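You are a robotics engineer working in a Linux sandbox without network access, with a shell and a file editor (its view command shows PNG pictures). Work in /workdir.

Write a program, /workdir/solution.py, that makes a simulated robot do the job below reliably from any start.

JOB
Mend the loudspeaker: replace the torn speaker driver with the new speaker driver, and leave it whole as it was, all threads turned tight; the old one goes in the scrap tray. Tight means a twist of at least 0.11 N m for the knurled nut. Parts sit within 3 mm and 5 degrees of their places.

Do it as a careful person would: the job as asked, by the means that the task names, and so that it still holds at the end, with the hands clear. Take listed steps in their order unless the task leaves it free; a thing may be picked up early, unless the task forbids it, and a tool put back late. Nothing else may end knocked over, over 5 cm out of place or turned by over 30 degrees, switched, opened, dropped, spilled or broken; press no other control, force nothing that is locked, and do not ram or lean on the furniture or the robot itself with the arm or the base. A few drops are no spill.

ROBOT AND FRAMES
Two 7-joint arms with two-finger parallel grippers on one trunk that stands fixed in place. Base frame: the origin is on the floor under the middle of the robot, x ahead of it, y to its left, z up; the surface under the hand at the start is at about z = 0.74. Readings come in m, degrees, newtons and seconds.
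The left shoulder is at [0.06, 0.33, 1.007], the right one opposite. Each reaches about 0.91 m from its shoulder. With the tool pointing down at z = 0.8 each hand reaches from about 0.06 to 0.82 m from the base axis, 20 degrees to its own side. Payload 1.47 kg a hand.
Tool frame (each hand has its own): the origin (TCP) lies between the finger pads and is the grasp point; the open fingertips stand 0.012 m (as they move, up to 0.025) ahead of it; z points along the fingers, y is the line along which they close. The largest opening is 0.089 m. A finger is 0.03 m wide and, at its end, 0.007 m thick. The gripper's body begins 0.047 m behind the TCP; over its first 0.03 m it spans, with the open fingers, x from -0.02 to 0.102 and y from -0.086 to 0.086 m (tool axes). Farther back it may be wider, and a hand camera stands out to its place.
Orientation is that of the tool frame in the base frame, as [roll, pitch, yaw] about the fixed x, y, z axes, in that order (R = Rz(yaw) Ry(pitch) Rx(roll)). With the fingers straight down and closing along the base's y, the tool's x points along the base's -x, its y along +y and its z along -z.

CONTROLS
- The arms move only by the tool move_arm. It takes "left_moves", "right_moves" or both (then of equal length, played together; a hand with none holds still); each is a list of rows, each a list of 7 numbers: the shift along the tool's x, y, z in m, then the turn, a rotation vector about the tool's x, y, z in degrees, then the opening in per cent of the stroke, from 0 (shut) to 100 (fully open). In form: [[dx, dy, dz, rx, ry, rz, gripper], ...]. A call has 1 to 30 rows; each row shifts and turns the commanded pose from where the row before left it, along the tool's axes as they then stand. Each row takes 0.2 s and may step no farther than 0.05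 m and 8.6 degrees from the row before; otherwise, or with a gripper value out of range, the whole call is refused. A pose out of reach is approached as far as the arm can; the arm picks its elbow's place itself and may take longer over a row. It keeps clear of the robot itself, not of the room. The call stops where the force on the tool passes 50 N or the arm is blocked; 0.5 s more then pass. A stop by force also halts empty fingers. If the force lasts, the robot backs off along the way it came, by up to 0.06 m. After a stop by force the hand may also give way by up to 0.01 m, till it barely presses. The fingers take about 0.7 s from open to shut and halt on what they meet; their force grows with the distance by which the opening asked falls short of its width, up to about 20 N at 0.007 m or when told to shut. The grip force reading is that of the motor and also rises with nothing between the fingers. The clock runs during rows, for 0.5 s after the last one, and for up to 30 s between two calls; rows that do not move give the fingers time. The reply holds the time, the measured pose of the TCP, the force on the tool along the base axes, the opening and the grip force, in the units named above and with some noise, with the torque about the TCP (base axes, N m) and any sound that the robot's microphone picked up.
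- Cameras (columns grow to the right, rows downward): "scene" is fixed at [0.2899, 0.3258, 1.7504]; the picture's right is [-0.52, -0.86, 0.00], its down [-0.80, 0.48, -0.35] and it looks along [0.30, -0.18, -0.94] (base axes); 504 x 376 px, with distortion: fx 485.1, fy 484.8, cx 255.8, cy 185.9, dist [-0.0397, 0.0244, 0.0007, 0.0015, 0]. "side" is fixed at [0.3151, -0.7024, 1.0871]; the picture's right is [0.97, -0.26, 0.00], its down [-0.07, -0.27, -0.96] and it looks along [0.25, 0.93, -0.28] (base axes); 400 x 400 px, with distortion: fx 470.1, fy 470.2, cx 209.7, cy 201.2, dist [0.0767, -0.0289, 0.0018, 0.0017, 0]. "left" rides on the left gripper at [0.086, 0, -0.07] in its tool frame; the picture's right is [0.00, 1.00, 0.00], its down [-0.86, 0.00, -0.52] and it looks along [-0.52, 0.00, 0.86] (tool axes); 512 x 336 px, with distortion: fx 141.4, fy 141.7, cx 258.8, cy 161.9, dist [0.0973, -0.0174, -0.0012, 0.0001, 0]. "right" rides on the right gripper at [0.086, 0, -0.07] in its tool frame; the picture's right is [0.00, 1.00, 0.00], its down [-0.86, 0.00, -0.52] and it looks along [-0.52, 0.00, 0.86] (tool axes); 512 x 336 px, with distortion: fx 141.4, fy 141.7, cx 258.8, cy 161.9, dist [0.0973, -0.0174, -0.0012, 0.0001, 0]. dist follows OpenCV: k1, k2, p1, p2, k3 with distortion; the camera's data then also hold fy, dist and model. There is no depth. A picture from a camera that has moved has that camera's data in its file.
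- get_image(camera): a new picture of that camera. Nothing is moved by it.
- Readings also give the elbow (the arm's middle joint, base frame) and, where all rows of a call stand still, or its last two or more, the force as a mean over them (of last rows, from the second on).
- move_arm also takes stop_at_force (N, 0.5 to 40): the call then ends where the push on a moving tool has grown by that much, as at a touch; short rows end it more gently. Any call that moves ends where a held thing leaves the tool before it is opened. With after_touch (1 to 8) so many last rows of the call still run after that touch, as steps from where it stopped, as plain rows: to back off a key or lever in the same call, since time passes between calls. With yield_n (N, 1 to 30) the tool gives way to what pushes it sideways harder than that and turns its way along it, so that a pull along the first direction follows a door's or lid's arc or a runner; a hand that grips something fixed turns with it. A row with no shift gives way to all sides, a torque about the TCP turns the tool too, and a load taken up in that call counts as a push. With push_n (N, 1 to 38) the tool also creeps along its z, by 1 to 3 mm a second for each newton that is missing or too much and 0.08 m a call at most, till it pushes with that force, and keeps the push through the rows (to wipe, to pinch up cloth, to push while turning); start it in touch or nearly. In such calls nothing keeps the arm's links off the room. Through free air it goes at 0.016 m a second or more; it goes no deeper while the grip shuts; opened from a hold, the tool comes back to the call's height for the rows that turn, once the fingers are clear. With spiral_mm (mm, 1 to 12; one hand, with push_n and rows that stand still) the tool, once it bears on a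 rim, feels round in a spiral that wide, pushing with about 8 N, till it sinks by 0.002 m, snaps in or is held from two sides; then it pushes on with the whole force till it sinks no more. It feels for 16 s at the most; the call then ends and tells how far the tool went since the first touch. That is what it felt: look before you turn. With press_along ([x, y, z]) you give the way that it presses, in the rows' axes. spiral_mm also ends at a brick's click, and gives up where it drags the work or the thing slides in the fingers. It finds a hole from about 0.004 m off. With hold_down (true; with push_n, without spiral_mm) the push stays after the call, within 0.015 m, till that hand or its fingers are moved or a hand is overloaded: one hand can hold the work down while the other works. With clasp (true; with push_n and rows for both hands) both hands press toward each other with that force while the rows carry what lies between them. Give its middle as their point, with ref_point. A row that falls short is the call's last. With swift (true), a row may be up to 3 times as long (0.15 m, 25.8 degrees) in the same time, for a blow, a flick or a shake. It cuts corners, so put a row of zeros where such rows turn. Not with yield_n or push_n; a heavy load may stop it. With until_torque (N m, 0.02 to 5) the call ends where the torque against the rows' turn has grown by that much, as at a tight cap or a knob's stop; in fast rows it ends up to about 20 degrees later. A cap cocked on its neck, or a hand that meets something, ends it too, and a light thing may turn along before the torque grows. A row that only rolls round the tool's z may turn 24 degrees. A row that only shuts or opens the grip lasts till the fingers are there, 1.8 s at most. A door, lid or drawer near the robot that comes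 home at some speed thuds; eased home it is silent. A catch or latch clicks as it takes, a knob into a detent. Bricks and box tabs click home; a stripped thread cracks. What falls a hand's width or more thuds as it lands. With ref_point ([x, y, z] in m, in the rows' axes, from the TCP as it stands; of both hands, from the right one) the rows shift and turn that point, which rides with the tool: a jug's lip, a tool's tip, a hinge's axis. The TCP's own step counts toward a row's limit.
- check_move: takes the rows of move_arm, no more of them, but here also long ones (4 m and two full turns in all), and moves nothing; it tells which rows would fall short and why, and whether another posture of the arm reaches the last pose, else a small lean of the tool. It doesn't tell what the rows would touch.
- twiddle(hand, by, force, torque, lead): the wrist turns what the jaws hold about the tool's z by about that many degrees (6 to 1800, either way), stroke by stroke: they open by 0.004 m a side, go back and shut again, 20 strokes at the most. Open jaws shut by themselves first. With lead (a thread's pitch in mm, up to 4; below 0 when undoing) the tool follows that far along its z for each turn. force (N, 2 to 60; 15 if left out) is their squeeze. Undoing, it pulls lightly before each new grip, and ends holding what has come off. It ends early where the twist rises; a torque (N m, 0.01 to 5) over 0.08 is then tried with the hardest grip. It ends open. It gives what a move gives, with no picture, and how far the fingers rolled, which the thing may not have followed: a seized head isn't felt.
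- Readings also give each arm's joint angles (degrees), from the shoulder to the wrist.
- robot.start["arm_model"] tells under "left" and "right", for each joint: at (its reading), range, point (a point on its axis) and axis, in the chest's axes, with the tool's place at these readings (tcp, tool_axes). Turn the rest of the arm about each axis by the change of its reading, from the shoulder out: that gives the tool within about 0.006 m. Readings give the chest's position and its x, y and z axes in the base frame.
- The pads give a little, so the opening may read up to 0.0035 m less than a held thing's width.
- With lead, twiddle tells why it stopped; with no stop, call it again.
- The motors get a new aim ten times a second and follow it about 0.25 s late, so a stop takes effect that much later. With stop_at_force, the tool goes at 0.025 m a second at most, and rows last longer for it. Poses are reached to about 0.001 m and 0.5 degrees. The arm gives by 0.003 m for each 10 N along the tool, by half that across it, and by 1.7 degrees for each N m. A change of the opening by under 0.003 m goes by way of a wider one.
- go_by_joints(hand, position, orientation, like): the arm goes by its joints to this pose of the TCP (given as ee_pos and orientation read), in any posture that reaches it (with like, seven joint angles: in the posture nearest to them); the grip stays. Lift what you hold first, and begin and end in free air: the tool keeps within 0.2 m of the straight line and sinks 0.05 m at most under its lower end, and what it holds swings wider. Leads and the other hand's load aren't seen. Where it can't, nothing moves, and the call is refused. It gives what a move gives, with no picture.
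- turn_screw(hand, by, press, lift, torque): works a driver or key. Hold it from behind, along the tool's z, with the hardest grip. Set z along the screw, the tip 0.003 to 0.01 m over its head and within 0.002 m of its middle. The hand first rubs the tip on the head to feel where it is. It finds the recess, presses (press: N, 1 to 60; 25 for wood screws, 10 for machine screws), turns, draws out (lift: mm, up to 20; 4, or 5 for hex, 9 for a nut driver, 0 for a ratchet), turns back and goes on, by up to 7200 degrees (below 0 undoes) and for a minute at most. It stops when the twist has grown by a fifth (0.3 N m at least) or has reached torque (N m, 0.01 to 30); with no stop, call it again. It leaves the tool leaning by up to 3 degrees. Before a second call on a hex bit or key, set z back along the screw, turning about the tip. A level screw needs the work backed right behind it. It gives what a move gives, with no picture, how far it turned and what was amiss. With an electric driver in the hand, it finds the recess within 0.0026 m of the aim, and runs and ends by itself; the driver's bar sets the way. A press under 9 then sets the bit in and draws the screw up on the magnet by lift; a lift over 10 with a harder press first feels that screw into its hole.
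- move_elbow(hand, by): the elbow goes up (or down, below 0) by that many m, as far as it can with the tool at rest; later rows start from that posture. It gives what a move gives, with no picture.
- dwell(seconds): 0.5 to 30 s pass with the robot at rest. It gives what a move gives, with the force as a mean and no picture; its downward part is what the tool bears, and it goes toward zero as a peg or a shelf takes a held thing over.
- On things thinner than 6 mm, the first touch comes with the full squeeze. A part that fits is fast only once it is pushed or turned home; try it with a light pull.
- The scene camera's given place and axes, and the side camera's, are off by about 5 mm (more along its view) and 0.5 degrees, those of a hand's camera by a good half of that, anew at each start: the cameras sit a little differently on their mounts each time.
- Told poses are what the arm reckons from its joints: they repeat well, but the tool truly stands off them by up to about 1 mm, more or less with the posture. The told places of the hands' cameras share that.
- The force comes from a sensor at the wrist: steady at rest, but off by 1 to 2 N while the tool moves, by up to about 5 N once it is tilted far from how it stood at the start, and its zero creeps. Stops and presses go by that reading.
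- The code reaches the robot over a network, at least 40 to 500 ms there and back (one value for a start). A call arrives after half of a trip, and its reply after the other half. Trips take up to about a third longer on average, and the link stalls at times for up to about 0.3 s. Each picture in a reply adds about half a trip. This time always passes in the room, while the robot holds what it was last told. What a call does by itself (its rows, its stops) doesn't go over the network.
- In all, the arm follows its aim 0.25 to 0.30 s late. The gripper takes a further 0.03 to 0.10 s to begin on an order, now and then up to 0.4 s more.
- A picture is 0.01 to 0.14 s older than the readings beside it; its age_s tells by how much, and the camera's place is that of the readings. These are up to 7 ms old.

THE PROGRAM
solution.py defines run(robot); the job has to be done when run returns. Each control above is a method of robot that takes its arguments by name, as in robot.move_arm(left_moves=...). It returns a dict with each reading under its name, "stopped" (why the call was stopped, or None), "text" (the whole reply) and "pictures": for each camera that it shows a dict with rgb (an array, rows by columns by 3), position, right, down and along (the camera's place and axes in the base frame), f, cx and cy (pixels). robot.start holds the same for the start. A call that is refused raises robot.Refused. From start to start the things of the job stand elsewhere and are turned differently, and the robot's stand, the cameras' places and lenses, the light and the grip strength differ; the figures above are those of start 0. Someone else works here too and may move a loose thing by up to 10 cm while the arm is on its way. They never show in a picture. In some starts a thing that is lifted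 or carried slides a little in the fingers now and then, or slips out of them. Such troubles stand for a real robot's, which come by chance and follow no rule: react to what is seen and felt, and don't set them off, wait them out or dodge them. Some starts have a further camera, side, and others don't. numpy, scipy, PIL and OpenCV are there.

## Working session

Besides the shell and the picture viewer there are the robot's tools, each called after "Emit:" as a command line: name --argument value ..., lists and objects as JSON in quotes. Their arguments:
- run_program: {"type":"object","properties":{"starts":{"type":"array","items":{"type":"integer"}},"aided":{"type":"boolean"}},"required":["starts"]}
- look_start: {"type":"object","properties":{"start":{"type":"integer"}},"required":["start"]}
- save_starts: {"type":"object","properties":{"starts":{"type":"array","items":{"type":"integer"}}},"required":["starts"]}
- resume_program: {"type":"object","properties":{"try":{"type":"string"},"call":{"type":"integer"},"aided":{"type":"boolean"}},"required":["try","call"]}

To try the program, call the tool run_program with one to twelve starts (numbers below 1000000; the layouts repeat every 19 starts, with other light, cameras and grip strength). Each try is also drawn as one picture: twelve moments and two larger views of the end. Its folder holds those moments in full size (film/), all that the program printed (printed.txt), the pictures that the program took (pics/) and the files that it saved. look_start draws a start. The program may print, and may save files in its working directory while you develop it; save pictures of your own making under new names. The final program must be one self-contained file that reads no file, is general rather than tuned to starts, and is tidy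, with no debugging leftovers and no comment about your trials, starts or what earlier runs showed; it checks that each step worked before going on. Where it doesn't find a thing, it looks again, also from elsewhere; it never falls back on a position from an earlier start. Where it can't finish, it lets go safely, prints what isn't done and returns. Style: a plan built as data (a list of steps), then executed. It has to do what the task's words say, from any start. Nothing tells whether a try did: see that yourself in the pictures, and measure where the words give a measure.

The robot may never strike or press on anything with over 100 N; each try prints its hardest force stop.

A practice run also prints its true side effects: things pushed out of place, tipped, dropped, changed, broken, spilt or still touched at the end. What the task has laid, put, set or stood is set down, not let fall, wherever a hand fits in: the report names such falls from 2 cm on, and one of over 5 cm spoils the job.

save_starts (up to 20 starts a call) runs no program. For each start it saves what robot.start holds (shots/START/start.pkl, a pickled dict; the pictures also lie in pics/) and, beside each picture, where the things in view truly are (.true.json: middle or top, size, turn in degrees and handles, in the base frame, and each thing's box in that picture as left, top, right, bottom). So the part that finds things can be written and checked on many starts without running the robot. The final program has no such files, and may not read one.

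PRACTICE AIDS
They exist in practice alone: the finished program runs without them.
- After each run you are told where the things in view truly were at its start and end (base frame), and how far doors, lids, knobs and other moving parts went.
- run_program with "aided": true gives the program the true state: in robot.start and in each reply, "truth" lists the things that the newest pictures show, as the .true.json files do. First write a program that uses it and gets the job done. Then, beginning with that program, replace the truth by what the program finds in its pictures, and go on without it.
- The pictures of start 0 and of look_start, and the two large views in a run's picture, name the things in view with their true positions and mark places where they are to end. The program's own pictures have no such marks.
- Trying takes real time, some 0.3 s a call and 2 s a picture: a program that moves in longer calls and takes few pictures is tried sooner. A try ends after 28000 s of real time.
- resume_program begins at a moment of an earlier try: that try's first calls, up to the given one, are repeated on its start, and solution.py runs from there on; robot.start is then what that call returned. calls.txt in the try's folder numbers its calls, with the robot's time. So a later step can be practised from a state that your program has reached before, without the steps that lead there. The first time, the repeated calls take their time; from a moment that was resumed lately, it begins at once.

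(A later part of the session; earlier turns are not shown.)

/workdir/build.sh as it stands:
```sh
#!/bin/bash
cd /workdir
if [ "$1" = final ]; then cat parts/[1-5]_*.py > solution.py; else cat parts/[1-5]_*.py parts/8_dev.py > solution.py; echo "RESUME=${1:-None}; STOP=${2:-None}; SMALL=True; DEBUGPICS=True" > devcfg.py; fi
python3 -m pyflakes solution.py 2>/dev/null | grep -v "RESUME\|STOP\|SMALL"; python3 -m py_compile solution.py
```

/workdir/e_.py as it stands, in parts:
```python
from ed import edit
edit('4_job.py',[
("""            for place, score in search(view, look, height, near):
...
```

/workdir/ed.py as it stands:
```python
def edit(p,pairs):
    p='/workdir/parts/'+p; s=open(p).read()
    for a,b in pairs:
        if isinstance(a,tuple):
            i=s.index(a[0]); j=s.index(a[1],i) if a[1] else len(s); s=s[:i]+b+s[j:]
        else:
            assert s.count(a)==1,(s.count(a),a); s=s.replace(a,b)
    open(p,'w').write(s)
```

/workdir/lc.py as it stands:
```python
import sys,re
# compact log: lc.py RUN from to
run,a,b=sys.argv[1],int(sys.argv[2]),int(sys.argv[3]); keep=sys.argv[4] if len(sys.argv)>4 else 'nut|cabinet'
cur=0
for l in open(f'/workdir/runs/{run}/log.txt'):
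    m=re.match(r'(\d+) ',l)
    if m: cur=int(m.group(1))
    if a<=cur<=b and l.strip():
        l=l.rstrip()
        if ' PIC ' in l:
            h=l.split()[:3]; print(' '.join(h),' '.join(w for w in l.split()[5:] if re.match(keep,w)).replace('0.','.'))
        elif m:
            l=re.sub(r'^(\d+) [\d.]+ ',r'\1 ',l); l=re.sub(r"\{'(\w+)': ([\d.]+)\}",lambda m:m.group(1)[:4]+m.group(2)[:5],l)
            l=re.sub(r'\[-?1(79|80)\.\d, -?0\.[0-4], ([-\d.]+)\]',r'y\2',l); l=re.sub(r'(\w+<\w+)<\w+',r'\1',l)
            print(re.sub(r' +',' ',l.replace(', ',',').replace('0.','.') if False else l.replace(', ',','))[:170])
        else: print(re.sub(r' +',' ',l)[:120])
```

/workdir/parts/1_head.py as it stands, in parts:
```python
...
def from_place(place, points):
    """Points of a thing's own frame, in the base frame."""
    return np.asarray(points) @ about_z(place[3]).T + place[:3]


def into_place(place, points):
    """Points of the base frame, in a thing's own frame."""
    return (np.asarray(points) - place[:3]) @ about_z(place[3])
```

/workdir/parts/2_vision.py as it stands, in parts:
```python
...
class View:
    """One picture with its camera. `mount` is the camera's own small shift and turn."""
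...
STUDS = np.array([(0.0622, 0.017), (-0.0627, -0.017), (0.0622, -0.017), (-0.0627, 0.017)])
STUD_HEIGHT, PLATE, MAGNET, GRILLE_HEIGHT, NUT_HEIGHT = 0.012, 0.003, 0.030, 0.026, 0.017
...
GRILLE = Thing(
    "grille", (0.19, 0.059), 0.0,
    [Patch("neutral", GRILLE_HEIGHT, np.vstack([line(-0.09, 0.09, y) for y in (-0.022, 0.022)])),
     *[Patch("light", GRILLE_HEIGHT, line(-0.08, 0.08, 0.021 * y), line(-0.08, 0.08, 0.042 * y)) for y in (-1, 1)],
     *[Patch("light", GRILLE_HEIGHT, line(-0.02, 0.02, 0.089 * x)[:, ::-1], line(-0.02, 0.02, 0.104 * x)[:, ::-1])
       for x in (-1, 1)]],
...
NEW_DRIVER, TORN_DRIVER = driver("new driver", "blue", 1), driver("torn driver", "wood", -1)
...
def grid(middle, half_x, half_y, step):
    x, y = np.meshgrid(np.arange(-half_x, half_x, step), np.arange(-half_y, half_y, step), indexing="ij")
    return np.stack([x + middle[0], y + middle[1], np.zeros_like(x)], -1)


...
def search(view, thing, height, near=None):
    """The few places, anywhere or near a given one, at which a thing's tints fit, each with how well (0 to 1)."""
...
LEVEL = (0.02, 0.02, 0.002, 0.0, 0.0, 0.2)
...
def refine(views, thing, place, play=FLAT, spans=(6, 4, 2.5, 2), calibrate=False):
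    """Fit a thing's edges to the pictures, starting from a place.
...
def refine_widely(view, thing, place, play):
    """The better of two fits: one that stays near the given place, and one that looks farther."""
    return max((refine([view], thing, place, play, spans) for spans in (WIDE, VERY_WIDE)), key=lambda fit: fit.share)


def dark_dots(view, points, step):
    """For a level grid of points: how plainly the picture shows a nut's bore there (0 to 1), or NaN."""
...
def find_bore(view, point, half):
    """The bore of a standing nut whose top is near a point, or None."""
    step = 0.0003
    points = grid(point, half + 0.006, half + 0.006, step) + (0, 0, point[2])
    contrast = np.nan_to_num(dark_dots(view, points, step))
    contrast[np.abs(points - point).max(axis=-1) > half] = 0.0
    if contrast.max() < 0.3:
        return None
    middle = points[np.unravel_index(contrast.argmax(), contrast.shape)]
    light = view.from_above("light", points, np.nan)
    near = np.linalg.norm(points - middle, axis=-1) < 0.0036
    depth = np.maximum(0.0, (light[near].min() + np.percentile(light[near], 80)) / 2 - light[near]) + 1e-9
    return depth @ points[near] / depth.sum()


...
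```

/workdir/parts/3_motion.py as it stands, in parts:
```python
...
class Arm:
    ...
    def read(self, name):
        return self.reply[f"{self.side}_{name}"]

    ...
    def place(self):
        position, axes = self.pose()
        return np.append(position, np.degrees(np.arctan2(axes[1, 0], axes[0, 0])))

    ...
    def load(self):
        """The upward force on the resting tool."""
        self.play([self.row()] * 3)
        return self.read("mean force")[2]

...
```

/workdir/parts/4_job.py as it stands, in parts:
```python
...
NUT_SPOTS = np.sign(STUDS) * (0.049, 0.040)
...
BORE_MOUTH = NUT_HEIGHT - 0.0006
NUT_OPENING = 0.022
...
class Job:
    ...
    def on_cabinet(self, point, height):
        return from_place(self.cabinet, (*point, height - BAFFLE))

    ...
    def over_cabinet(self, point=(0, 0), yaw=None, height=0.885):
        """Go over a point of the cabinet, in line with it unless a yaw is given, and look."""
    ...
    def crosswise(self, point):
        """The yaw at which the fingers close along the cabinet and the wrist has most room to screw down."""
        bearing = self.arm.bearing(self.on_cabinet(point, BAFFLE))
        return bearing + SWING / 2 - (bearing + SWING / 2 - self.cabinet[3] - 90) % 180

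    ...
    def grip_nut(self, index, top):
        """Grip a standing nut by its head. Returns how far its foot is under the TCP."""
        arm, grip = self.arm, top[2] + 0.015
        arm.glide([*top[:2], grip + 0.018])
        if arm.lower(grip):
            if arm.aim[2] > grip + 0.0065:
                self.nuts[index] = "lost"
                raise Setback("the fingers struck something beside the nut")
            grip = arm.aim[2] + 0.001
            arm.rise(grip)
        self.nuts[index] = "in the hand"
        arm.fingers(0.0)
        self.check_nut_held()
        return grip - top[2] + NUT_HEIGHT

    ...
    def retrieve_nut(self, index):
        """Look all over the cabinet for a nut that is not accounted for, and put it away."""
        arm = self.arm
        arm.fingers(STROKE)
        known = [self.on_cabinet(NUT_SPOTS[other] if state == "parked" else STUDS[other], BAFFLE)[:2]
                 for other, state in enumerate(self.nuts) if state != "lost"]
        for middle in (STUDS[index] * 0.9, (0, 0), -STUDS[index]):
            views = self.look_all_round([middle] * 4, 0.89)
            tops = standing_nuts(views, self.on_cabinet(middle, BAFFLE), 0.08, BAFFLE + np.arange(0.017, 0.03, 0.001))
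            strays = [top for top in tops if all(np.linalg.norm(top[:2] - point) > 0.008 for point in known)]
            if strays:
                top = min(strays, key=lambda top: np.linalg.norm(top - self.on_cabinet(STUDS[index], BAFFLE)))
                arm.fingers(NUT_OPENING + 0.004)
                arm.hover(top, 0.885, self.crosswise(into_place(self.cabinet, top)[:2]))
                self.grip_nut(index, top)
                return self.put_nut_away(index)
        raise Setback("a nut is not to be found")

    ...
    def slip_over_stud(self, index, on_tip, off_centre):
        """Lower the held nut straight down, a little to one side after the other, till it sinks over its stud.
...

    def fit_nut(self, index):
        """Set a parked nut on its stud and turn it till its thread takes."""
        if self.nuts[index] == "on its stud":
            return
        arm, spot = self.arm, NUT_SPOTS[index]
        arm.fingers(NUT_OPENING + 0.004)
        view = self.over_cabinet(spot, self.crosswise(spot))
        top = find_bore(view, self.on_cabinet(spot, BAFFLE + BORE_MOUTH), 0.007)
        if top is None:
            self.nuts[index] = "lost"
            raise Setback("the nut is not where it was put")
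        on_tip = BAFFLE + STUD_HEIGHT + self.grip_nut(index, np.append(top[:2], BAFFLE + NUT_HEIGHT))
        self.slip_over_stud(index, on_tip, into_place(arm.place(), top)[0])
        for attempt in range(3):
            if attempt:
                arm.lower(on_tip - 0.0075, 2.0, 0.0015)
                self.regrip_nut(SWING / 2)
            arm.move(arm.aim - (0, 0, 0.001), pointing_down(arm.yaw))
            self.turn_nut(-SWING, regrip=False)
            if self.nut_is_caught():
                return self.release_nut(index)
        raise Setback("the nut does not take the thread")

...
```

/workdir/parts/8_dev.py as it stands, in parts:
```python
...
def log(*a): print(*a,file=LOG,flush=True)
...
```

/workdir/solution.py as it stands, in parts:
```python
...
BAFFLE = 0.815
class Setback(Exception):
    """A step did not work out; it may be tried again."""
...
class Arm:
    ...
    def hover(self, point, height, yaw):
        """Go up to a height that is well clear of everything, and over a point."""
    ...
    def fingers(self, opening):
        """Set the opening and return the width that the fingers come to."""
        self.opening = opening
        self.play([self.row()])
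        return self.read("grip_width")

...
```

Emit:
run_program --starts '[80,81,82,83,84,85,86,87,88,89,90,96]'

```text
start 80: the program ran to its end; ended at 1476 s after 793 calls; force stops 0; side effects: none; picture: runs/049_start80/film.png
truly, at the start (base frame, m): loudspeaker cabinet middle [0.465, 0.17, 0.783], turned -112.0 degrees; new speaker driver middle [0.486, 0.511, 0.761], turned -107.0 degrees; speaker grille middle [0.477, 0.199, 0.828], turned -112.0 degrees; speaker scrap top [0.558, -0.128, 0.744], turned -84.0 degrees; scrap tray middle [0.558, -0.128, 0.754], turned -84.0 degrees; spares tray middle [0.617, 0.431, 0.747], turned -84.0 degrees; loudspeaker leaflet middle [0.824, 0.163, 0.873], turned -95.0 degrees; screen cloth middle [0.809, -0.172, 0.753], its own corners [[0.691, -0.276, 0.741], [0.902, -0.276, 0.741], [0.919, -0.079, 0.744], [0.701, -0.074, 0.742]], 43% lying open
truly, at the end (base frame, m): loudspeaker cabinet middle [0.464, 0.17, 0.783], turned -112.0 degrees; new speaker driver middle [0.476, 0.199, 0.806], turned -112.0 degrees; speaker grille middle [0.476, 0.2, 0.828], turned -112.0 degrees; torn speaker driver middle [0.559, -0.128, 0.765], turned 96.0 degrees; speaker scrap top [0.558, -0.128, 0.744], turned -84.0 degrees
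Setback while trying to put the grille back: the grille does not go over the nuts.
The loudspeaker is mended.

start 81: the program ran to its end; ended at 1326 s after 721 calls; force stops 0; side effects: none; picture: runs/049_start81/film.png
truly, at the start (base frame, m): loudspeaker cabinet middle [0.583, 0.189, 0.783], turned -102.0 degrees; new speaker driver middle [0.552, 0.443, 0.765], turned -76.0 degrees; speaker grille middle [0.59, 0.22, 0.828], turned -102.0 degrees; speaker scrap top [0.522, -0.099, 0.744], turned -129.0 degrees; scrap tray middle [0.522, -0.099, 0.754], turned -129.0 degrees; spares tray middle [0.531, 0.489, 0.747], turned -85.0 degrees
truly, at the end (base frame, m): loudspeaker cabinet middle [0.583, 0.19, 0.783], turned -101.0 degrees; new speaker driver middle [0.589, 0.221, 0.806], turned 79.0 degrees; speaker grille middle [0.589, 0.221, 0.828], turned -101.0 degrees; torn speaker driver middle [0.523, -0.1, 0.765], turned 51.0 degrees; speaker scrap top [0.522, -0.099, 0.744], turned -129.0 degrees; spares tray middle [0.531, 0.489, 0.747], turned -85.0 degrees
The loudspeaker is mended.

start 82: the program ran to its end; ended at 1328 s after 781 calls; force stops 0; side effects: none; picture: runs/049_start82/film.png
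truly, at the start (base frame, m): loudspeaker cabinet middle [0.659, 0.136, 0.783], turned -131.0 degrees; new speaker driver middle [0.633, 0.494, 0.765], turned -83.0 degrees; speaker grille middle [0.681, 0.16, 0.828], turned -131.0 degrees; speaker scrap top [0.693, -0.163, 0.744], turned -99.0 degrees
truly, at the end (base frame, m): loudspeaker cabinet middle [0.659, 0.136, 0.783], turned -131.0 degrees; new speaker driver middle [0.68, 0.16, 0.806], turned -131.0 degrees; speaker grille middle [0.68, 0.16, 0.828], turned -131.0 degrees; torn speaker driver middle [0.694, -0.16, 0.765], turned -99.0 degrees; speaker scrap top [0.693, -0.163, 0.744], turned -99.0 degrees
The loudspeaker is mended.

start 83: the program ran to its end; ended at 1354 s after 754 calls; force stops 0; side effects: none; picture: runs/049_start83/film.png
truly, at the start (base frame, m): loudspeaker cabinet middle [0.55, 0.23, 0.783], turned -120.0 degrees; new speaker driver middle [0.753, 0.416, 0.761], turned 136.0 degrees; speaker grille middle [0.566, 0.257, 0.828], turned -120.0 degrees; speaker scrap top [0.698, -0.047, 0.744], turned -87.0 degrees; scrap tray middle [0.698, -0.047, 0.754], turned -87.0 degrees
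truly, at the end (base frame, m): loudspeaker cabinet middle [0.549, 0.229, 0.783], turned -120.0 degrees; new speaker driver middle [0.565, 0.257, 0.806], turned 60.0 degrees; speaker grille middle [0.565, 0.257, 0.828], turned -120.0 degrees; torn speaker driver middle [0.698, -0.045, 0.765], turned 93.0 degrees; speaker scrap top [0.698, -0.047, 0.744], turned -87.0 degrees
The loudspeaker is mended.

start 84: the program ran to its end; ended at 1273 s after 737 calls; force stops 0; side effects: none; picture: runs/049_start84/film.png
truly, at the start (base frame, m): loudspeaker cabinet middle [0.587, 0.216, 0.783], turned -63.0 degrees; new speaker driver middle [0.587, 0.535, 0.765], turned -75.0 degrees; speaker grille middle [0.572, 0.244, 0.828], turned -63.0 degrees; speaker scrap top [0.601, -0.059, 0.744], turned -89.0 degrees; spares tray middle [0.621, 0.519, 0.747], turned -73.0 degrees; scrap tray middle [0.601, -0.059, 0.754], turned -89.0 degrees; pilot bulb middle [0.7, 0.71, 0.765], turned -90.0 degrees
truly, at the end (base frame, m): loudspeaker cabinet middle [0.585, 0.217, 0.783], turned -62.0 degrees; new speaker driver middle [0.57, 0.244, 0.806], turned -62.0 degrees; speaker grille middle [0.57, 0.245, 0.828], turned -62.0 degrees; torn speaker driver middle [0.601, -0.059, 0.765], turned -89.0 degrees; speaker scrap top [0.601, -0.059, 0.744], turned -89.0 degrees
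The loudspeaker is mended.

start 85: the program ran to its end; ended at 1351 s after 764 calls; force stops 0; side effects: none; picture: runs/049_start85/film.png
truly, at the start (base frame, m): loudspeaker cabinet middle [0.54, 0.08, 0.783], turned -110.0 degrees; new speaker driver middle [0.606, 0.436, 0.765], turned -80.0 degrees; speaker grille middle [0.551, 0.11, 0.828], turned -110.0 degrees; speaker scrap top [0.597, -0.245, 0.744], turned -92.0 degrees; spares tray middle [0.597, 0.383, 0.747], turned -70.0 degrees; scrap tray middle [0.597, -0.245, 0.754], turned -92.0 degrees
truly, at the end (base frame, m): loudspeaker cabinet middle [0.539, 0.081, 0.783], turned -110.0 degrees; new speaker driver middle [0.55, 0.111, 0.806], turned -110.0 degrees; speaker grille middle [0.55, 0.111, 0.828], turned -110.0 degrees; torn speaker driver middle [0.6, -0.246, 0.765], turned -92.0 degrees; speaker scrap top [0.597, -0.245, 0.744], turned -92.0 degrees
The loudspeaker is mended.

start 86: the program ran to its end; ended at 1319 s after 743 calls; force stops 0; side effects: none; picture: runs/049_start86/film.png
truly, at the start (base frame, m): loudspeaker cabinet middle [0.628, 0.125, 0.783], turned -82.0 degrees; new speaker driver middle [0.486, 0.212, 0.761], turned -86.0 degrees; speaker grille middle [0.623, 0.157, 0.828], turned -82.0 degrees; speaker scrap top [0.574, -0.201, 0.744], turned -113.0 degrees; scrap tray middle [0.574, -0.201, 0.754], turned -113.0 degrees; spares tray middle [0.567, 0.416, 0.747], turned -118.0 degrees
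truly, at the end (base frame, m): loudspeaker cabinet middle [0.627, 0.126, 0.783], turned -81.0 degrees; new speaker driver middle [0.622, 0.157, 0.806], turned -81.0 degrees; speaker grille middle [0.622, 0.158, 0.828], turned -81.0 degrees; torn speaker driver middle [0.575, -0.203, 0.765], turned -113.0 degrees; speaker scrap top [0.574, -0.201, 0.744], turned -113.0 degrees
Setback while trying to put the new driver in: the new driver is no longer where it was seen.
The loudspeaker is mended.

start 87: the program ran to its end; ended at 1477 s after 765 calls; force stops 0; side effects: none; picture: runs/049_start87/film.png
truly, at the start (base frame, m): loudspeaker cabinet middle [0.672, 0.047, 0.783], turned -55.0 degrees; new speaker driver middle [0.743, 0.273, 0.761], turned 172.0 degrees; speaker grille middle [0.654, 0.074, 0.828], turned -55.0 degrees; speaker scrap top [0.636, -0.239, 0.744], turned -58.0 degrees; scrap tray middle [0.636, -0.239, 0.754], turned -58.0 degrees; spares tray middle [0.653, 0.342, 0.747], turned -106.0 degrees
truly, at the end (base frame, m): loudspeaker cabinet middle [0.672, 0.048, 0.783], turned -55.0 degrees; new speaker driver middle [0.653, 0.074, 0.806], turned 125.0 degrees; speaker grille middle [0.653, 0.074, 0.828], turned -55.0 degrees; torn speaker driver middle [0.634, -0.242, 0.765], turned -57.0 degrees; speaker scrap top [0.636, -0.239, 0.744], turned -58.0 degrees
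The loudspeaker is mended.

start 88: the program ran to its end; ended at 1501 s after 745 calls; force stops 0; side effects: none; picture: runs/049_start88/film.png
truly, at the start (base frame, m): loudspeaker cabinet middle [0.57, 0.087, 0.783], turned -100.0 degrees; new speaker driver middle [0.483, 0.42, 0.761], turned -38.0 degrees; speaker grille middle [0.576, 0.118, 0.828], turned -100.0 degrees; speaker scrap top [0.585, -0.19, 0.744], turned -103.0 degrees; scrap tray middle [0.585, -0.19, 0.754], turned -103.0 degrees
truly, at the end (base frame, m): loudspeaker cabinet middle [0.57, 0.087, 0.783], turned -100.0 degrees; new speaker driver middle [0.576, 0.119, 0.806], turned -100.0 degrees; speaker grille middle [0.576, 0.119, 0.828], turned -100.0 degrees; torn speaker driver middle [0.587, -0.195, 0.765], turned 77.0 degrees; speaker scrap top [0.585, -0.19, 0.744], turned -103.0 degrees
The loudspeaker is mended.

start 89: the program ran to its end; ended at 1349 s after 770 calls; force stops 0; side effects: none; picture: runs/049_start89/film.png
truly, at the start (base frame, m): loudspeaker cabinet middle [0.611, 0.114, 0.783], turned -110.0 degrees; new speaker driver middle [0.595, 0.455, 0.765], turned -21.0 degrees; speaker grille middle [0.622, 0.144, 0.828], turned -110.0 degrees; speaker scrap top [0.564, -0.222, 0.744], turned -104.0 degrees; scrap tray middle [0.564, -0.222, 0.754], turned -104.0 degrees; spares tray middle [0.628, 0.443, 0.747], turned -72.0 degrees
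truly, at the end (base frame, m): loudspeaker cabinet middle [0.61, 0.115, 0.783], turned -110.0 degrees; new speaker driver middle [0.62, 0.145, 0.806], turned -110.0 degrees; speaker grille middle [0.62, 0.145, 0.828], turned -110.0 degrees; torn speaker driver middle [0.567, -0.223, 0.765], turned -104.0 degrees; speaker scrap top [0.564, -0.222, 0.744], turned -104.0 degrees
The loudspeaker is mended.

start 90: the program ran to its end; ended at 2669 s after 1504 calls; force stops 0; side effects: none; picture: runs/049_start90/film.png
truly, at the start (base frame, m): loudspeaker cabinet middle [0.558, 0.125, 0.783], turned -101.0 degrees; new speaker driver middle [0.65, 0.482, 0.765], turned 166.0 degrees; speaker grille middle [0.564, 0.156, 0.828], turned -101.0 degrees; speaker scrap top [0.602, -0.194, 0.744], turned -62.0 degrees; scrap tray middle [0.602, -0.194, 0.754], turned -62.0 degrees
truly, at the end (base frame, m): loudspeaker cabinet middle [0.557, 0.126, 0.783], turned -101.0 degrees; new speaker driver middle [0.563, 0.157, 0.806], turned 79.0 degrees; speaker grille middle [0.563, 0.158, 0.828], turned -101.0 degrees; torn speaker driver middle [0.606, -0.19, 0.765], turned -63.0 degrees; speaker scrap top [0.602, -0.194, 0.744], turned -62.0 degrees
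Setback while trying to put nut 1 on: the nut is not where it was put.
Setback while trying to put nut 1 on: the nut is not where it was put.
Setback while trying to put nut 1 on: the nut is not where it was put.
Setback while trying to put nut 1 on: the nut is not where it was put.
Setback while trying to put nut 1 on: the nut is not where it was put.
Setback while trying to put nut 2 on: the nut is not where it was put.
Setback while trying to put nut 2 on: the nut is not where it was put.
Setback while trying to put nut 2 on: the nut is not where it was put.
Setback while trying to put nut 2 on: the nut is not where it was put.
Setback while trying to put nut 3 on: the nut is not where it was put.
Setback while trying to put nut 3 on: the nut is not where it was put.
Setback while trying to put nut 3 on: the nut is not where it was put.
Setback while trying to put nut 3 on: the nut is not where it was put.
Setback while trying to put nut 4 on: the nut is not where it was put.
Setback while trying to put nut 4 on: the nut is not where it was put.
Setback while trying to put nut 4 on: the nut is not where it was put.
Setback while trying to put nut 4 on: the nut is not where it was put.
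The loudspeaker is mended.

start 96: the program ran to its end; ended at 1411 s after 824 calls; force stops 0; side effects: none; picture: runs/049_start96/film.png
truly, at the start (base frame, m): loudspeaker cabinet middle [0.717, 0.173, 0.783], turned -94.0 degrees; new speaker driver middle [0.497, 0.45, 0.761], turned 15.0 degrees; speaker grille middle [0.719, 0.205, 0.828], turned -94.0 degrees; speaker scrap top [0.597, -0.167, 0.744], turned -69.0 degrees; scrap tray middle [0.597, -0.167, 0.754], turned -69.0 degrees; spares tray middle [0.649, 0.476, 0.747], turned -106.0 degrees
truly, at the end (base frame, m): loudspeaker cabinet middle [0.715, 0.174, 0.783], turned -94.0 degrees; new speaker driver middle [0.717, 0.206, 0.806], turned -94.0 degrees; speaker grille middle [0.717, 0.206, 0.828], turned -94.0 degrees; torn speaker driver middle [0.598, -0.167, 0.765], turned -69.0 degrees; speaker scrap top [0.597, -0.167, 0.744], turned -69.0 degrees
Setback while trying to put the grille back: the left arm was stopped in row 8 (left hand): the held thing left the tool; the commanded pose is now the measured one.
The loudspeaker is mended.
```

```bash
cd /workdir; cat > t40.py <<'E'
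import glob,json,cv2,numpy as np,sys
fs=sorted(glob.glob('runs/049_start90/pics/*.json'),key=lambda f:int(f.split('/')[-1].split('_')[0]))
print(len(fs))
for f in fs[36:62]:
    j=json.load(open(f)); print(f.split('/')[-1],np.round(j['position'],3),np.round(j['right'],2))
E
python3 t40.py
```

```text
183
386_left.json [0.736 0.461 0.863] [-0.24 -0.97  0.  ]
394_left.json [0.406 0.102 0.982] [-0.98  0.2   0.  ]
398_left.json [0.548 0.073 0.945] [-0.98  0.2   0.  ]
402_left.json [0.548 0.072 0.923] [-0.98  0.2   0.  ]
409_left.json [0.548 0.072 0.962] [-0.98  0.2   0.  ]
415_left.json [0.598 0.318 0.957] [ 0.98 -0.2  -0.  ]
431_left.json [ 0.534 -0.004  0.957] [-0.98  0.2   0.  ]
442_left.json [0.549 0.074 0.961] [-0.98  0.2   0.  ]
447_left.json [0.68  0.085 0.956] [-0.2  -0.98 -0.  ]
452_left.json [0.611 0.149 1.037] [-0.19 -0.98 -0.  ]
458_left.json [0.489 0.069 0.961] [-0.36  0.93 -0.  ]
463_left.json [0.6   0.019 0.962] [-0.94 -0.35  0.  ]
467_left.json [0.651 0.131 0.962] [ 0.35 -0.94  0.  ]
472_left.json [0.54  0.18  0.963] [ 0.94  0.35 -0.  ]
484_left.json [0.68  0.085 0.956] [-0.2  -0.98  0.  ]
493_left.json [0.679 0.085 0.957] [-0.2  -0.98  0.  ]
498_left.json [0.611 0.148 1.037] [-0.2  -0.98  0.  ]
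503_left.json [0.489 0.069 0.962] [-0.35  0.94 -0.  ]
508_left.json [0.6   0.019 0.962] [-0.94 -0.35 -0.  ]
512_left.json [0.651 0.13  0.962] [ 0.35 -0.94  0.  ]
517_left.json [0.541 0.18  0.962] [ 0.94  0.35 -0.  ]
530_left.json [0.68  0.085 0.957] [-0.2  -0.98 -0.  ]
538_left.json [0.68  0.084 0.957] [-0.2  -0.98 -0.  ]
543_left.json [0.611 0.148 1.036] [-0.2  -0.98 -0.  ]
548_left.json [0.49  0.068 0.962] [-0.36  0.93  0.  ]
554_left.json [0.6   0.018 0.962] [-0.94 -0.35 -0.  ]
```

```bash
cd /workdir && python3 -c "
import cv2,numpy as np
P='runs/049_start90/pics/'
a=cv2.imread(P+'447_left.png'); b=cv2.imread(P+'493_left.png')
z=[cv2.resize(i[100:200,190:330],None,fx=3.657,fy=3.657,interpolation=cv2.INTER_CUBIC)[:, :512] for i in (a,b)]
cv2.imwrite('m90.png',np.vstack([np.hstack([a,b]),np.hstack(z)]))"
```

```text
(no output)
```

View /workdir/m90.png

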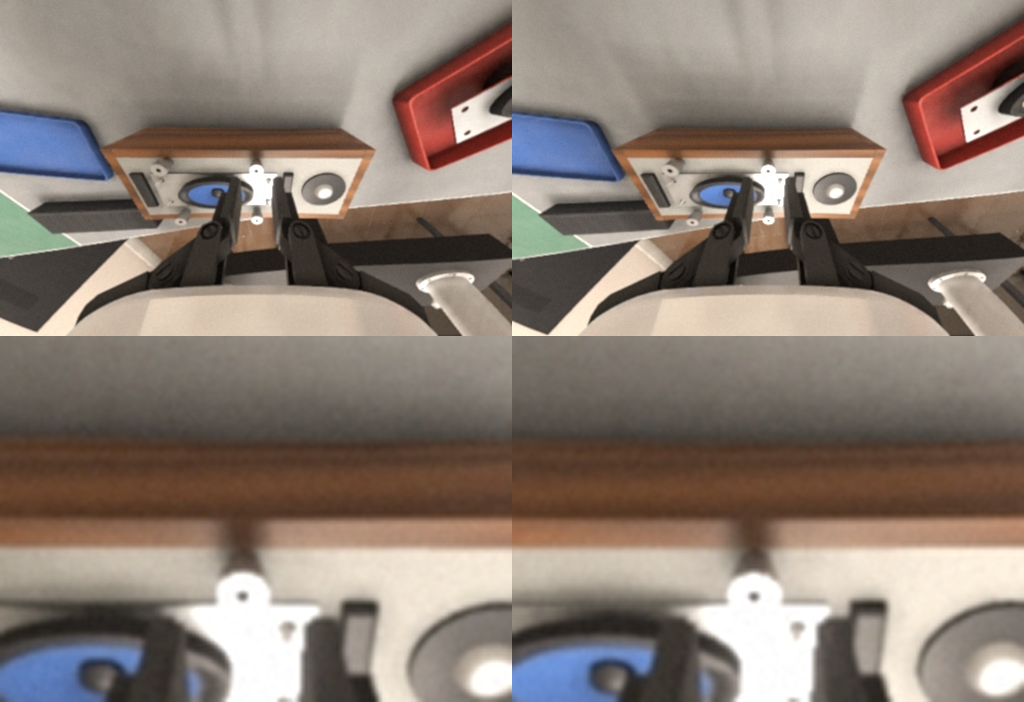

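```bash
cd /workdir && cat > t41.py <<'E'
import glob,json,cv2,numpy as np,sys,re,pickle
exec(open('parts/1_head.py').read()+open('parts/2_vision.py').read())
np.set_printoptions(precision=4,suppress=True)
def load(f):
    j=json.load(open(f+'.json')); j['rgb']=cv2.imread(f+'.png')[...,::-1]; return View(j)
def measure(view,point,half=0.007):
    step=0.0003
    points=grid(point,half+0.006,half+0.006,step)+(0,0,point[2])
    c=np.nan_to_num(dark_dots(view,points,step)); c[np.abs(points-point).max(axis=-1)>half]=0
    m=points[np.unravel_index(c.argmax(),c.shape)]
    return c.max(),(m-point)[:2]*1000
if __name__=='__main__':
  fs=sorted(glob.glob('runs/049_start90/pics/*.json'),key=lambda f:int(f.split('/')[-1].split('_')[0]))
  cab=np.array([0.5635,0.157,0.815,-101.]); spots=from_place(cab,[(*p,0.0164) for p in np.sign(STUDS)*(0.049,0.040)])
  out=[]
  for f in fs[44:]:
    j=json.load(open(f))
    if abs(j['position'][2]-0.9565)>0.002: continue
    tcp=np.array(j['position'])[:2]-0.086*np.array([-j['right'][1],j['right'][0]])
    k=np.argmin(np.linalg.norm(spots[:,:2]-tcp,axis=1))
    if np.linalg.norm(spots[k,:2]-tcp)<0.006: c,o=measure(load(f[:-5]),spots[k]); out.append(f"{k}:{c:.2f}")
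  print(' '.join(out))
E
python3 t41.py
cat > t42.py <<'E'
exec(open('t41.py').read().split("if __name__")[0])
rows=[]
for run in sorted(glob.glob('runs/04[18]_start*')+glob.glob('runs/03[78]_start*')):
    L=open(run+'/log.txt').read().split('\n'); good=[];bad=[]
    for i,l in enumerate(L):
        if 'find_bore [' in l:
            k=[re.search(r'PIC (\d+) (\w+)',x) for x in L[i-3:i]]; k=[m for m in k if m][-1]
            d=pickle.load(open(f"{run}/v{int(k.group(1)):03d}_{k.group(2)}.pkl",'rb'))
            v=View(d['pic'],d['mount'],d['pose'],d['width']); p=np.array([float(x) for x in re.search(r'\[(.*?)\]',l).group(1).split()])
            good.append(measure(v,p)[0])
            # the same spot once the nut has gone: the other nuts' spots are not alike, so use bare places along the edge
            cab=d['places']['cabinet']; q=into_place(cab,p)
            bad.append(max(measure(v,from_place(cab,q+(dx*np.sign(q[0]),0,0)))[0] for dx in(-0.02,0.02)))
    if good: print(run[5:],'%.2f/%.2f'%(min(good),max(bad)),end='  ')
E
python3 t42.py
```

```text
0:0.28 0:0.08 0:0.27 0:0.07 0:0.28 0:0.06 0:0.29 0:0.07 0:0.18 0:0.07 0:0.34 1:0.30 1:0.00 1:0.26 1:0.01 1:0.27 1:0.01 1:0.28 1:0.01 1:0.35 2:0.28 2:0.02 2:0.23 2:0.03 2:0.29 2:0.02 2:0.24 2:0.02 2:0.31 3:0.29 3:0.07 3:0.29 3:0.07 3:0.23 3:0.07 3:0.30 3:0.06 3:0.35
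037_start26 0.66/0.00  037_start29 0.49/0.02  037_start35 0.68/0.00  037_start36 0.52/0.00  037_start38 0.66/0.00  037_start41 0.53/0.00  037_start43 0.52/0.03  037_start44 0.69/0.00  037_start45 0.59/0.00  037_start46 0.58/0.00  037_start47 0.49/0.05  041_start48 0.53/0.03  041_start49 0.72/0.03  041_start50 0.47/0.00  041_start51 0.63/0.00  041_start52 0.36/0.00  041_start53 0.31/0.00  041_start54 0.47/0.02  041_start55 0.44/0.03  041_start56 0.60/0.00  041_start57 0.65/0.00  041_start58 0.53/0.11  041_start59 0.37/0.00  048_start76 0.73/0.00  048_start77 0.66/0.11  048_start78 0.45/0.01  048_start79 0.49/0.00  
```

```bash
cd /workdir && python3 - <<'E'
from ed import edit
edit('2_vision.py',[("    if contrast.max() < 0.3:","    if contrast.max() < 0.18:")])
edit('4_job.py',[
("""        arm, grip = self.arm, top[2] + 0.015
""","""        arm, grip = self.arm, top[2] + 0.015
        arm.fingers(NUT_OPENING + 0.004)
        arm.hover(top, 0.885, self.crosswise(into_place(self.cabinet, top)[:2]))
"""),
("""                arm.fingers(NUT_OPENING + 0.004)
                arm.hover(top, 0.885, self.crosswise(into_place(self.cabinet, top)[:2]))
                self.grip_nut(index, top)
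""","""                self.grip_nut(index, top)
"""),
(("    def fit_nut(self, index):","        self.slip_over_stud(index, on_tip"),'''    def sight_parked_nut(self, index):
        """The top of a parked nut. Glare may hide its bore from one side."""
        spot = NUT_SPOTS[index]
        self.arm.fingers(NUT_OPENING + 0.004)
        for twist in (0, -45, -90):
            view = self.over_cabinet(spot, self.crosswise(spot) + twist)
            bore = find_bore(view, self.on_cabinet(spot, BAFFLE + BORE_MOUTH), 0.007)
            if bore is not None:
                return np.append(bore[:2], BAFFLE + NUT_HEIGHT)
        self.nuts[index] = "lost"
        raise Setback("the nut is not where it was put")

    def fit_nut(self, index):
        """Set a parked nut on its stud and turn it till its thread takes."""
        if self.nuts[index] == "on its stud":
            return
        arm, top = self.arm, self.sight_parked_nut(index)
        on_tip = BAFFLE + STUD_HEIGHT + self.grip_nut(index, top)
''')])
E
./build.sh; grep -n "def sight_parked_nut" -A28 solution.py
cat > t43.py <<'E'
import glob,re,sys,collections,numpy as np
S=collections.defaultdict(list)
for run in sorted(sum((glob.glob(f'runs/{p}_start*') for p in sys.argv[1:]),[])):
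    ctx=None; cur={}
    def flush():
        for k,v in cur.items(): S[k].append((max(v) if 'look_all' not in k[0] else v[-1],run[5:].replace('_start','/')))
        cur.clear()
    for l in open(run+'/log.txt'):
        m=re.match(r'\d+ PIC \d+ \w+ (\S+)',l)
        if m: flush(); p=m.group(1).split('<'); ctx='<'.join(p[1:2])
        m=re.match(r'\s+refine (\D+) \[.*share ([\d.]+)',l)
        if m: cur.setdefault((ctx,m.group(1)),[]).append(float(m.group(2)))
    flush()
for k,v in sorted(S.items()):
    v.sort(); print(k,len(v),'med %.2f'%np.median([x for x,_ in v]),' '.join(f'{a:.2f}@{b}' for a,b in v[:4]))
E
python3 t43.py 041 043 047 048
```

```text
1373:    def sight_parked_nut(self, index):
1374-        """The top of a parked nut. Glare may hide its bore from one side."""
1375-        spot = NUT_SPOTS[index]
1376-        self.arm.fingers(NUT_OPENING + 0.004)
1377-        for twist in (0, -45, -90):
1378-            view = self.over_cabinet(spot, self.crosswise(spot) + twist)
1379-            bore = find_bore(view, self.on_cabinet(spot, BAFFLE + BORE_MOUTH), 0.007)
1380-            if bore is not None:
1381-                return np.append(bore[:2], BAFFLE + NUT_HEIGHT)
1382-        self.nuts[index] = "lost"
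1383-        raise Setback("the nut is not where it was put")
1384-
1385-    def fit_nut(self, index):
1386-        """Set a parked nut on its stud and turn it till its thread takes."""
1387-        if self.nuts[index] == "on its stud":
1388-            return
1389-        arm, top = self.arm, self.sight_parked_nut(index)
1390-        on_tip = BAFFLE + STUD_HEIGHT + self.grip_nut(index, top)
1391-        self.slip_over_stud(index, on_tip, into_place(arm.place(), top)[0])
1392-        for attempt in range(3):
1393-            if attempt:
1394-                arm.lower(on_tip - 0.0075, 2.0, 0.0015)
1395-                self.regrip_nut(SWING / 2)
1396-            arm.move(arm.aim - (0, 0, 0.001), pointing_down(arm.yaw))
1397-            self.turn_nut(-SWING, regrip=False)
1398-            if self.nut_is_caught():
1399-                return self.release_nut(index)
1400-        raise Setback("the nut does not take the thread")
1401-
('check_seated', 'cabinet') 100 med 0.94 0.67@041/50 0.68@041/48 0.68@041/49 0.68@041/52
('check_seated', 'grille') 32 med 0.98 0.75@048/76 0.76@041/51 0.79@048/79 0.80@041/57
('check_seated', 'new driver') 68 med 0.79 0.73@041/59 0.74@041/50 0.74@041/53 0.74@041/59
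('find', 'grille') 1 med 0.80 0.80@041/53
('get_bearings', 'cabinet') 26 med 0.94 0.81@041/53 0.82@041/52 0.82@047/72 0.84@041/50
('get_bearings', 'new driver') 26 med 0.94 0.86@047/61 0.87@041/59 0.89@041/54 0.89@048/76
('get_bearings', 'scrap tray') 26 med 0.95 0.72@041/53 0.73@041/49 0.73@047/72 0.79@048/79
('glance', 'cabinet') 33 med 0.84 0.78@041/49 0.80@047/60 0.80@048/76 0.80@048/77
('glance', 'driver face down') 6 med 0.29 0.26@043/64 0.28@041/49 0.28@043/64 0.29@041/49
('glance', 'driver on its side') 5 med 0.70 0.51@041/49 0.65@043/64 0.70@041/49 0.71@041/49
('glance', 'grille') 47 med 0.74 0.30@041/53 0.49@041/50 0.52@041/54 0.58@041/48
('glance', 'new driver') 50 med 0.95 0.17@041/49 0.20@041/49 0.87@041/59 0.90@041/51
('glance', 'scrap tray') 54 med 0.96 0.95@041/48 0.95@041/49 0.95@041/49 0.95@041/51
('glance', 'torn driver') 88 med 0.95 0.72@041/58 0.88@043/64 0.88@048/79 0.90@041/48
('line_up', 'grille') 44 med 0.96 0.03@041/48 0.14@041/50 0.55@041/54 0.77@041/57
('line_up', 'new driver') 46 med 0.93 0.74@041/59 0.76@041/48 0.76@041/55 0.77@041/50
('line_up', 'torn driver') 53 med 0.91 0.02@041/49 0.68@041/48 0.74@041/53 0.74@041/55
('look_all_round', 'cabinet') 52 med 0.88 0.76@041/54 0.77@041/53 0.78@041/49 0.78@041/50
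('over_cabinet', 'cabinet') 388 med 0.93 0.68@041/57 0.68@048/77 0.69@048/76 0.70@041/56
('put_nut_away', 'cabinet') 2 med 0.89 0.83@048/77 0.95@041/50
('sight_held', 'cabinet') 149 med 0.95 0.69@048/76 0.77@047/60 0.81@048/79 0.83@041/51
('sight_held', 'grille') 32 med 0.91 0.69@041/56 0.71@048/79 0.72@041/55 0.74@041/52
('sight_held', 'new driver') 133 med 0.87 0.72@041/50 0.73@041/50 0.76@047/60 0.76@047/75
('take', 'grille') 16 med 0.97 0.88@047/60 0.91@048/76 0.92@047/61 0.94@048/79
('take', 'new driver') 21 med 0.85 0.75@047/75 0.76@047/66 0.76@047/72 0.77@047/74
('take', 'torn driver') 23 med 0.81 0.71@047/74 0.75@047/64 0.75@047/73 0.75@047/75
```

```bash
cd /workdir && for s in 48 50 53 54; do r=041_start$s; N=$(grep '===== 22' runs/$r/log.txt | head -1 | awk '{print $NF}'); echo $r; python3 lc.py $r $N $((N+40)) 'grille' | grep "PIC\|grille \[\|!!!" | head -16 | cut -c1-110; done
```

```text
041_start48
721 l fingers<fit_grille [0.631,0.2222,0.8797] y71.5 F [-0.28,-0.52,0.06] T -0.07 w 0.0889 0.0
727 PIC 55 grille:[([.456,.0,.753],-8.0,0)]
733 PIC 56 grille:[([.456,.0,.753],-8.0,0)]
 search grille [ 0.464 0.006 0.74 -80. ] 0.75 [ 0.404 0.039 0.74 -152. ] 0.42
 refine grille [ 0.4557 0.0005 0.7392 -79.8801] tilt 0.0 share 0.75
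738 PIC 57 grille:[([.406,.073,.753],-81.0,0)]
 refine grille [ 0.4506 0.0031 0.74 -69.7733] tilt 0.0 share 0.03
743 PIC 58 grille:[([.406,.073,.753],-81.0,0)]
 search grille [ 0.4167 0.0725 0.74 -79.8801] 0.78 [0.3567 0.0095 0.74 4.1199] 0.45
 refine grille [ 0.4052 0.0736 0.7405 -81.4168] tilt 0.0 share 0.96
746 PIC 59 grille:[([.406,.073,.753],-81.0,0)]
 search grille [ 0.4142 0.0796 0.74 -81.4168] 0.77 [ 0.3602 0.0886 0.74 -145.4168] 0.46
 refine grille [ 0.4109 0.0746 0.7393 -81.2706] tilt 0.0 share 0.81
751 PIC 60 grille:[([.406,.073,.753],-81.0,0)]
 refine grille [ 0.4049 0.0732 0.74 -81.3642] tilt 0.0 share 0.98
041_start50
805 l fingers<fit_grille [0.602,0.179,0.881] y109.8 F [0.62,0.25,0.51] T -0.02 w 0.0888 0.1
811 PIC 60 grille:[([.44,.281,.753],11.0,0)]
817 PIC 61 grille:[([.44,.281,.753],11.0,0)]
 search grille [ 0.449 0.289 0.74 110. ] 0.73 [ 0.416 0.223 0.74 190. ] 0.44
 refine grille [ 0.4498 0.2854 0.7392 110.1423] tilt 0.0 share 0.49
 refine grille [ 0.4148 0.2144 0.7401 -169.7874] tilt 0.0 share 0.10
822 PIC 62 grille:[([.489,.346,.753],113.0,0)]
 refine grille [ 0.4588 0.2757 0.74 112.9199] tilt 0.0 share 0.14
827 PIC 63 grille:[([.489,.346,.753],113.0,0)]
 search grille [ 0.4918 0.3514 0.74 110.1423] 0.77
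 refine grille [ 0.4892 0.347 0.739 112.662 ] tilt 0.0 share 0.88
830 PIC 64 grille:[([.489,.346,.753],113.0,0)]
 search grille [ 0.4952 0.353 0.74 112.662 ] 0.72
 refine grille [ 0.4889 0.3466 0.7395 112.69 ] tilt 0.0 share 0.74
835 PIC 65 grille:[([.489,.346,.753],113.0,0)]
 refine grille [ 0.4889 0.3465 0.7394 112.693 ] tilt 0.0 share 0.79
041_start53
735 l fingers<fit_grille [0.6486,0.2305,0.8808] y133.7 F [-0.36,-0.13,-0.72] T -0.01 w 0.0888 0.0
741 PIC 60 grille:[([.545,.026,.753],-10.0,0)]
747 PIC 61 grille:[([.545,.026,.753],-10.0,0)]
 search grille [ 0.554 0.022 0.74 -100. ] 0.70 [ 0.485 -0.02 0.74 -24. ] 0.37
 refine grille [ 0.5456 0.0252 0.7387 -99.9968] tilt 0.0 share 0.81
752 PIC 62 grille:[([.545,.026,.753],-10.0,0)]
 refine grille [ 0.5452 0.025 0.7396 -100.151 ] tilt 0.0 share 0.98
762 PIC 63 grille:[([.558,.083,.897],-53.0,0)]
 refine grille [ 0.5576 0.0826 0.8835 -52.4247] tilt 0.2 share 0.79
 refine grille [ 0.5576 0.0826 0.8835 -52.4259] tilt 0.2 share 0.79
765 PIC 64 grille:[([.673,.171,.896],-53.0,0)]
 refine grille [ 0.6725 0.171 0.8827 -52.6046] tilt 0.3 share 0.97
 refine grille [ 0.6725 0.171 0.8827 -52.6044] tilt 0.3 share 0.97
772 PIC 65 grille:[([.673,.171,.828],-53.0,0)]
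 refine grille [ 0.6734 0.1703 0.8145 -52.624 ] tilt 0.1 share 0.98
 refine grille [ 0.6734 0.1703 0.8145 -52.6247] tilt 0.1 share 0.98
041_start54
709 l fingers<fit_grille [0.491,0.1316,0.8797] y107.3 F [-0.25,-0.69,0.16] T 0.0 w 0.0887 0.1
715 PIC 53 grille:[([.395,-.08,.753],-10.0,0)]
721 PIC 54 grille:[([.395,-.08,.753],-10.0,0)]
 search grille [ 0.407 -0.08 0.74 -100. ] 0.76 [ 0.341 -0.107 0.74 -44. ] 0.44
 refine grille [ 0.4109 -0.0824 0.7388 -100.0099] tilt 0.0 share 0.52
 refine grille [ 0.3434 -0.1053 0.74 -39.2214] tilt 0.0 share 0.17
 refine grille [ 0.355 -0.0388 0.74 -162.6837] tilt 0.0 share 0.11
726 PIC 55 grille:[([.395,-.08,.753],-10.0,0)]
 refine grille [ 0.4064 -0.0823 0.7397 -99.3457] tilt 0.0 share 0.55
736 PIC 56 grille:[([.4,-.017,.895],-52.0,0)]
 refine grille [ 0.4003 -0.0168 0.8818 -52.2668] tilt 0.2 share 0.80
 refine grille [ 0.4003 -0.0168 0.8818 -52.2654] tilt 0.2 share 0.80
739 PIC 57 grille:[([.514,.072,.896],-52.0,0)]
 refine grille [ 0.5147 0.0714 0.8823 -52.308 ] tilt 0.1 share 0.89
 refine grille [ 0.5147 0.0714 0.8823 -52.3072] tilt 0.1 share 0.89
747 PIC 58 grille:[([.515,.071,.828],-52.0,0)]
```

```bash
cd /workdir && cat > t44.py <<'E'
import glob,re,pickle,sys,time,numpy as np
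from multiprocessing import Pool
exec(open('parts/1_head.py').read()+open('parts/2_vision.py').read())
np.set_printoptions(precision=4,suppress=True)
TH={'grille':(GRILLE,'speaker grille'),'new driver':(NEW_DRIVER,'new speaker driver'),'torn driver':(TORN_DRIVER,'torn speaker driver')}
def cases():
    for run in sorted(glob.glob('runs/0[34][0-9]_start*')):
        if not 36<=int(run[5:8])!=39: continue
        try: L=open(run+'/log.txt').read().split('\n')
        except OSError: continue
        for i,l in enumerate(L[:-1]):
            m=re.match(r'\d+ PIC (\d+) (\w+) look<glance',l); n=re.match(r'\s+search (grille|new driver|torn driver) \[(.*?)\]',L[i+1])
            if m and n and n.group(1) in sys.argv[1]: yield f"{run}/v{int(m.group(1)):03d}_{m.group(2)}.pkl",n.group(1),np.array([float(x) for x in n.group(2).split()])
def one(c):
    f,name,p=c
    try: d=pickle.load(open(f,'rb'))
    except OSError: return
    v=View(d['pic'],d['mount'],d['pose'],d['width']); thing,tn=TH[name]
    if tn not in d['truth']: return
    t=d['truth'][tn][0]
    if t['tilt']>3 or np.linalg.norm(np.array(t['centre'][:2])-p[:2])>0.04: return
    P=lambda y:np.append(from_place(p,(0,y,0)),p[3])
    fits={'now':refine([v],thing,p,LEVEL),'wide':refine_widely(v,thing,p,LEVEL),'three':max((refine([v],thing,P(y),LEVEL) for y in(0,-0.009,0.009)),key=lambda f:f.share)}
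    return f[5:],p[2],{k:(1000*np.linalg.norm(x.place[:2]-t['centre'][:2]),x.share) for k,x in fits.items()}
with Pool(4) as P: R=[r for r in P.map(one,list(cases())) if r]
print(len(R))
for k in('now','wide','three'):
    e=np.array([r[2][k] for r in R]); print(k,'err',np.round(np.sort(e[:,0])[-8:],1),'share',np.round(np.sort(e[:,1])[:6],2))
for r in R:
    if r[2]['three'][0]>4 or r[2]['three'][1]<0.6: print(r[0],r[1],{k:np.round(v,2).tolist() for k,v in r[2].items()})
E
python3 t44.py grille; python3 t44.py "new driver torn driver"
```

```text
110
now err [ 7.2  7.9  7.9  8.   8.2  8.6 10.8 16.1] share [0.3  0.31 0.34 0.35 0.36 0.39]
wide err [3.5 3.7 3.7 3.7 3.8 5.8 6.5 7.1] share [0.39 0.39 0.41 0.61 0.62 0.63]
three err [3.7 3.8 5.2 6.  6.7 7.9 8.2 8.7] share [0.62 0.63 0.63 0.63 0.64 0.64]
036_start33/v044_left.pkl 0.74 {'now': [6.69, 0.78], 'wide': [0.75, 0.75], 'three': [6.69, 0.78]}
036_start38/v046_left.pkl 0.74 {'now': [1.46, 0.75], 'wide': [1.46, 0.75], 'three': [8.73, 0.76]}
036_start38/v058_left.pkl 0.74 {'now': [8.24, 0.81], 'wide': [0.89, 0.74], 'three': [8.24, 0.81]}
037_start44/v074_left.pkl 0.815 {'now': [0.96, 0.72], 'wide': [0.9, 0.72], 'three': [7.91, 0.83]}
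041_start48/v059_left.pkl 0.74 {'now': [5.15, 0.81], 'wide': [1.3, 0.7], 'three': [5.15, 0.81]}
048_start77/v073_left.pkl 0.74 {'now': [6.0, 0.8], 'wide': [0.35, 0.76], 'three': [6.0, 0.8]}
250
now err [5.7 5.7 5.7 5.8 6.2 6.3 6.5 6.7] share [0.72 0.74 0.79 0.87 0.87 0.88]
wide err [5.7 5.7 5.7 5.8 6.2 6.3 6.5 6.7] share [0.73 0.74 0.8  0.87 0.87 0.88]
three err [5.7 5.7 5.7 5.8 6.2 6.3 6.5 6.7] share [0.72 0.74 0.79 0.87 0.87 0.88]
036_start37/v024_right.pkl 0.77 {'now': [4.46, 0.96], 'wide': [4.46, 0.96], 'three': [4.46, 0.96]}
036_start39/v024_right.pkl 0.77 {'now': [6.3, 0.92], 'wide': [6.3, 0.92], 'three': [6.3, 0.92]}
036_start39/v027_right.pkl 0.774 {'now': [6.54, 0.98], 'wide': [6.54, 0.98], 'three': [6.54, 0.98]}
037_start44/v025_right.pkl 0.77 {'now': [4.54, 0.95], 'wide': [4.54, 0.95], 'three': [4.54, 0.95]}
037_start44/v028_right.pkl 0.774 {'now': [4.44, 0.97], 'wide': [4.44, 0.97], 'three': [4.44, 0.97]}
037_start47/v024_right.pkl 0.77 {'now': [4.31, 0.96], 'wide': [4.31, 0.96], 'three': [4.31, 0.96]}
041_start49/v026_right.pkl 0.77 {'now': [5.71, 0.99], 'wide': [5.71, 0.99], 'three': [5.71, 0.99]}
041_start49/v036_right.pkl 0.77 {'now': [5.44, 0.96], 'wide': [5.45, 0.96], 'three': [5.44, 0.96]}
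041_start49/v042_right.pkl 0.774 {'now': [5.69, 0.95], 'wide': [5.69, 0.95], 'three': [5.69, 0.95]}
041_start51/v024_right.pkl 0.77 {'now': [5.21, 0.93], 'wide': [5.2, 0.94], 'three': [5.2, 0.95]}
041_start51/v027_right.pkl 0.774 {'now': [5.77, 0.95], 'wide': [5.78, 0.95], 'three': [5.78, 0.95]}
041_start59/v027_right.pkl 0.774 {'now': [4.19, 0.96], 'wide': [4.18, 0.96], 'three': [4.19, 0.96]}
047_start60/v026_right.pkl 0.77 {'now': [5.66, 0.95], 'wide': [5.66, 0.95], 'three': [5.66, 0.95]}
047_start60/v030_right.pkl 0.774 {'now': [5.13, 0.96], 'wide': [5.13, 0.96], 'three': [5.13, 0.96]}
047_start75/v026_right.pkl 0.77 {'now': [6.21, 0.95], 'wide': [6.21, 0.95], 'three': [6.21, 0.95]}
047_start75/v030_right.pkl 0.774 {'now': [6.66, 0.95], 'wide': [6.65, 0.95], 'three': [6.65, 0.96]}
```

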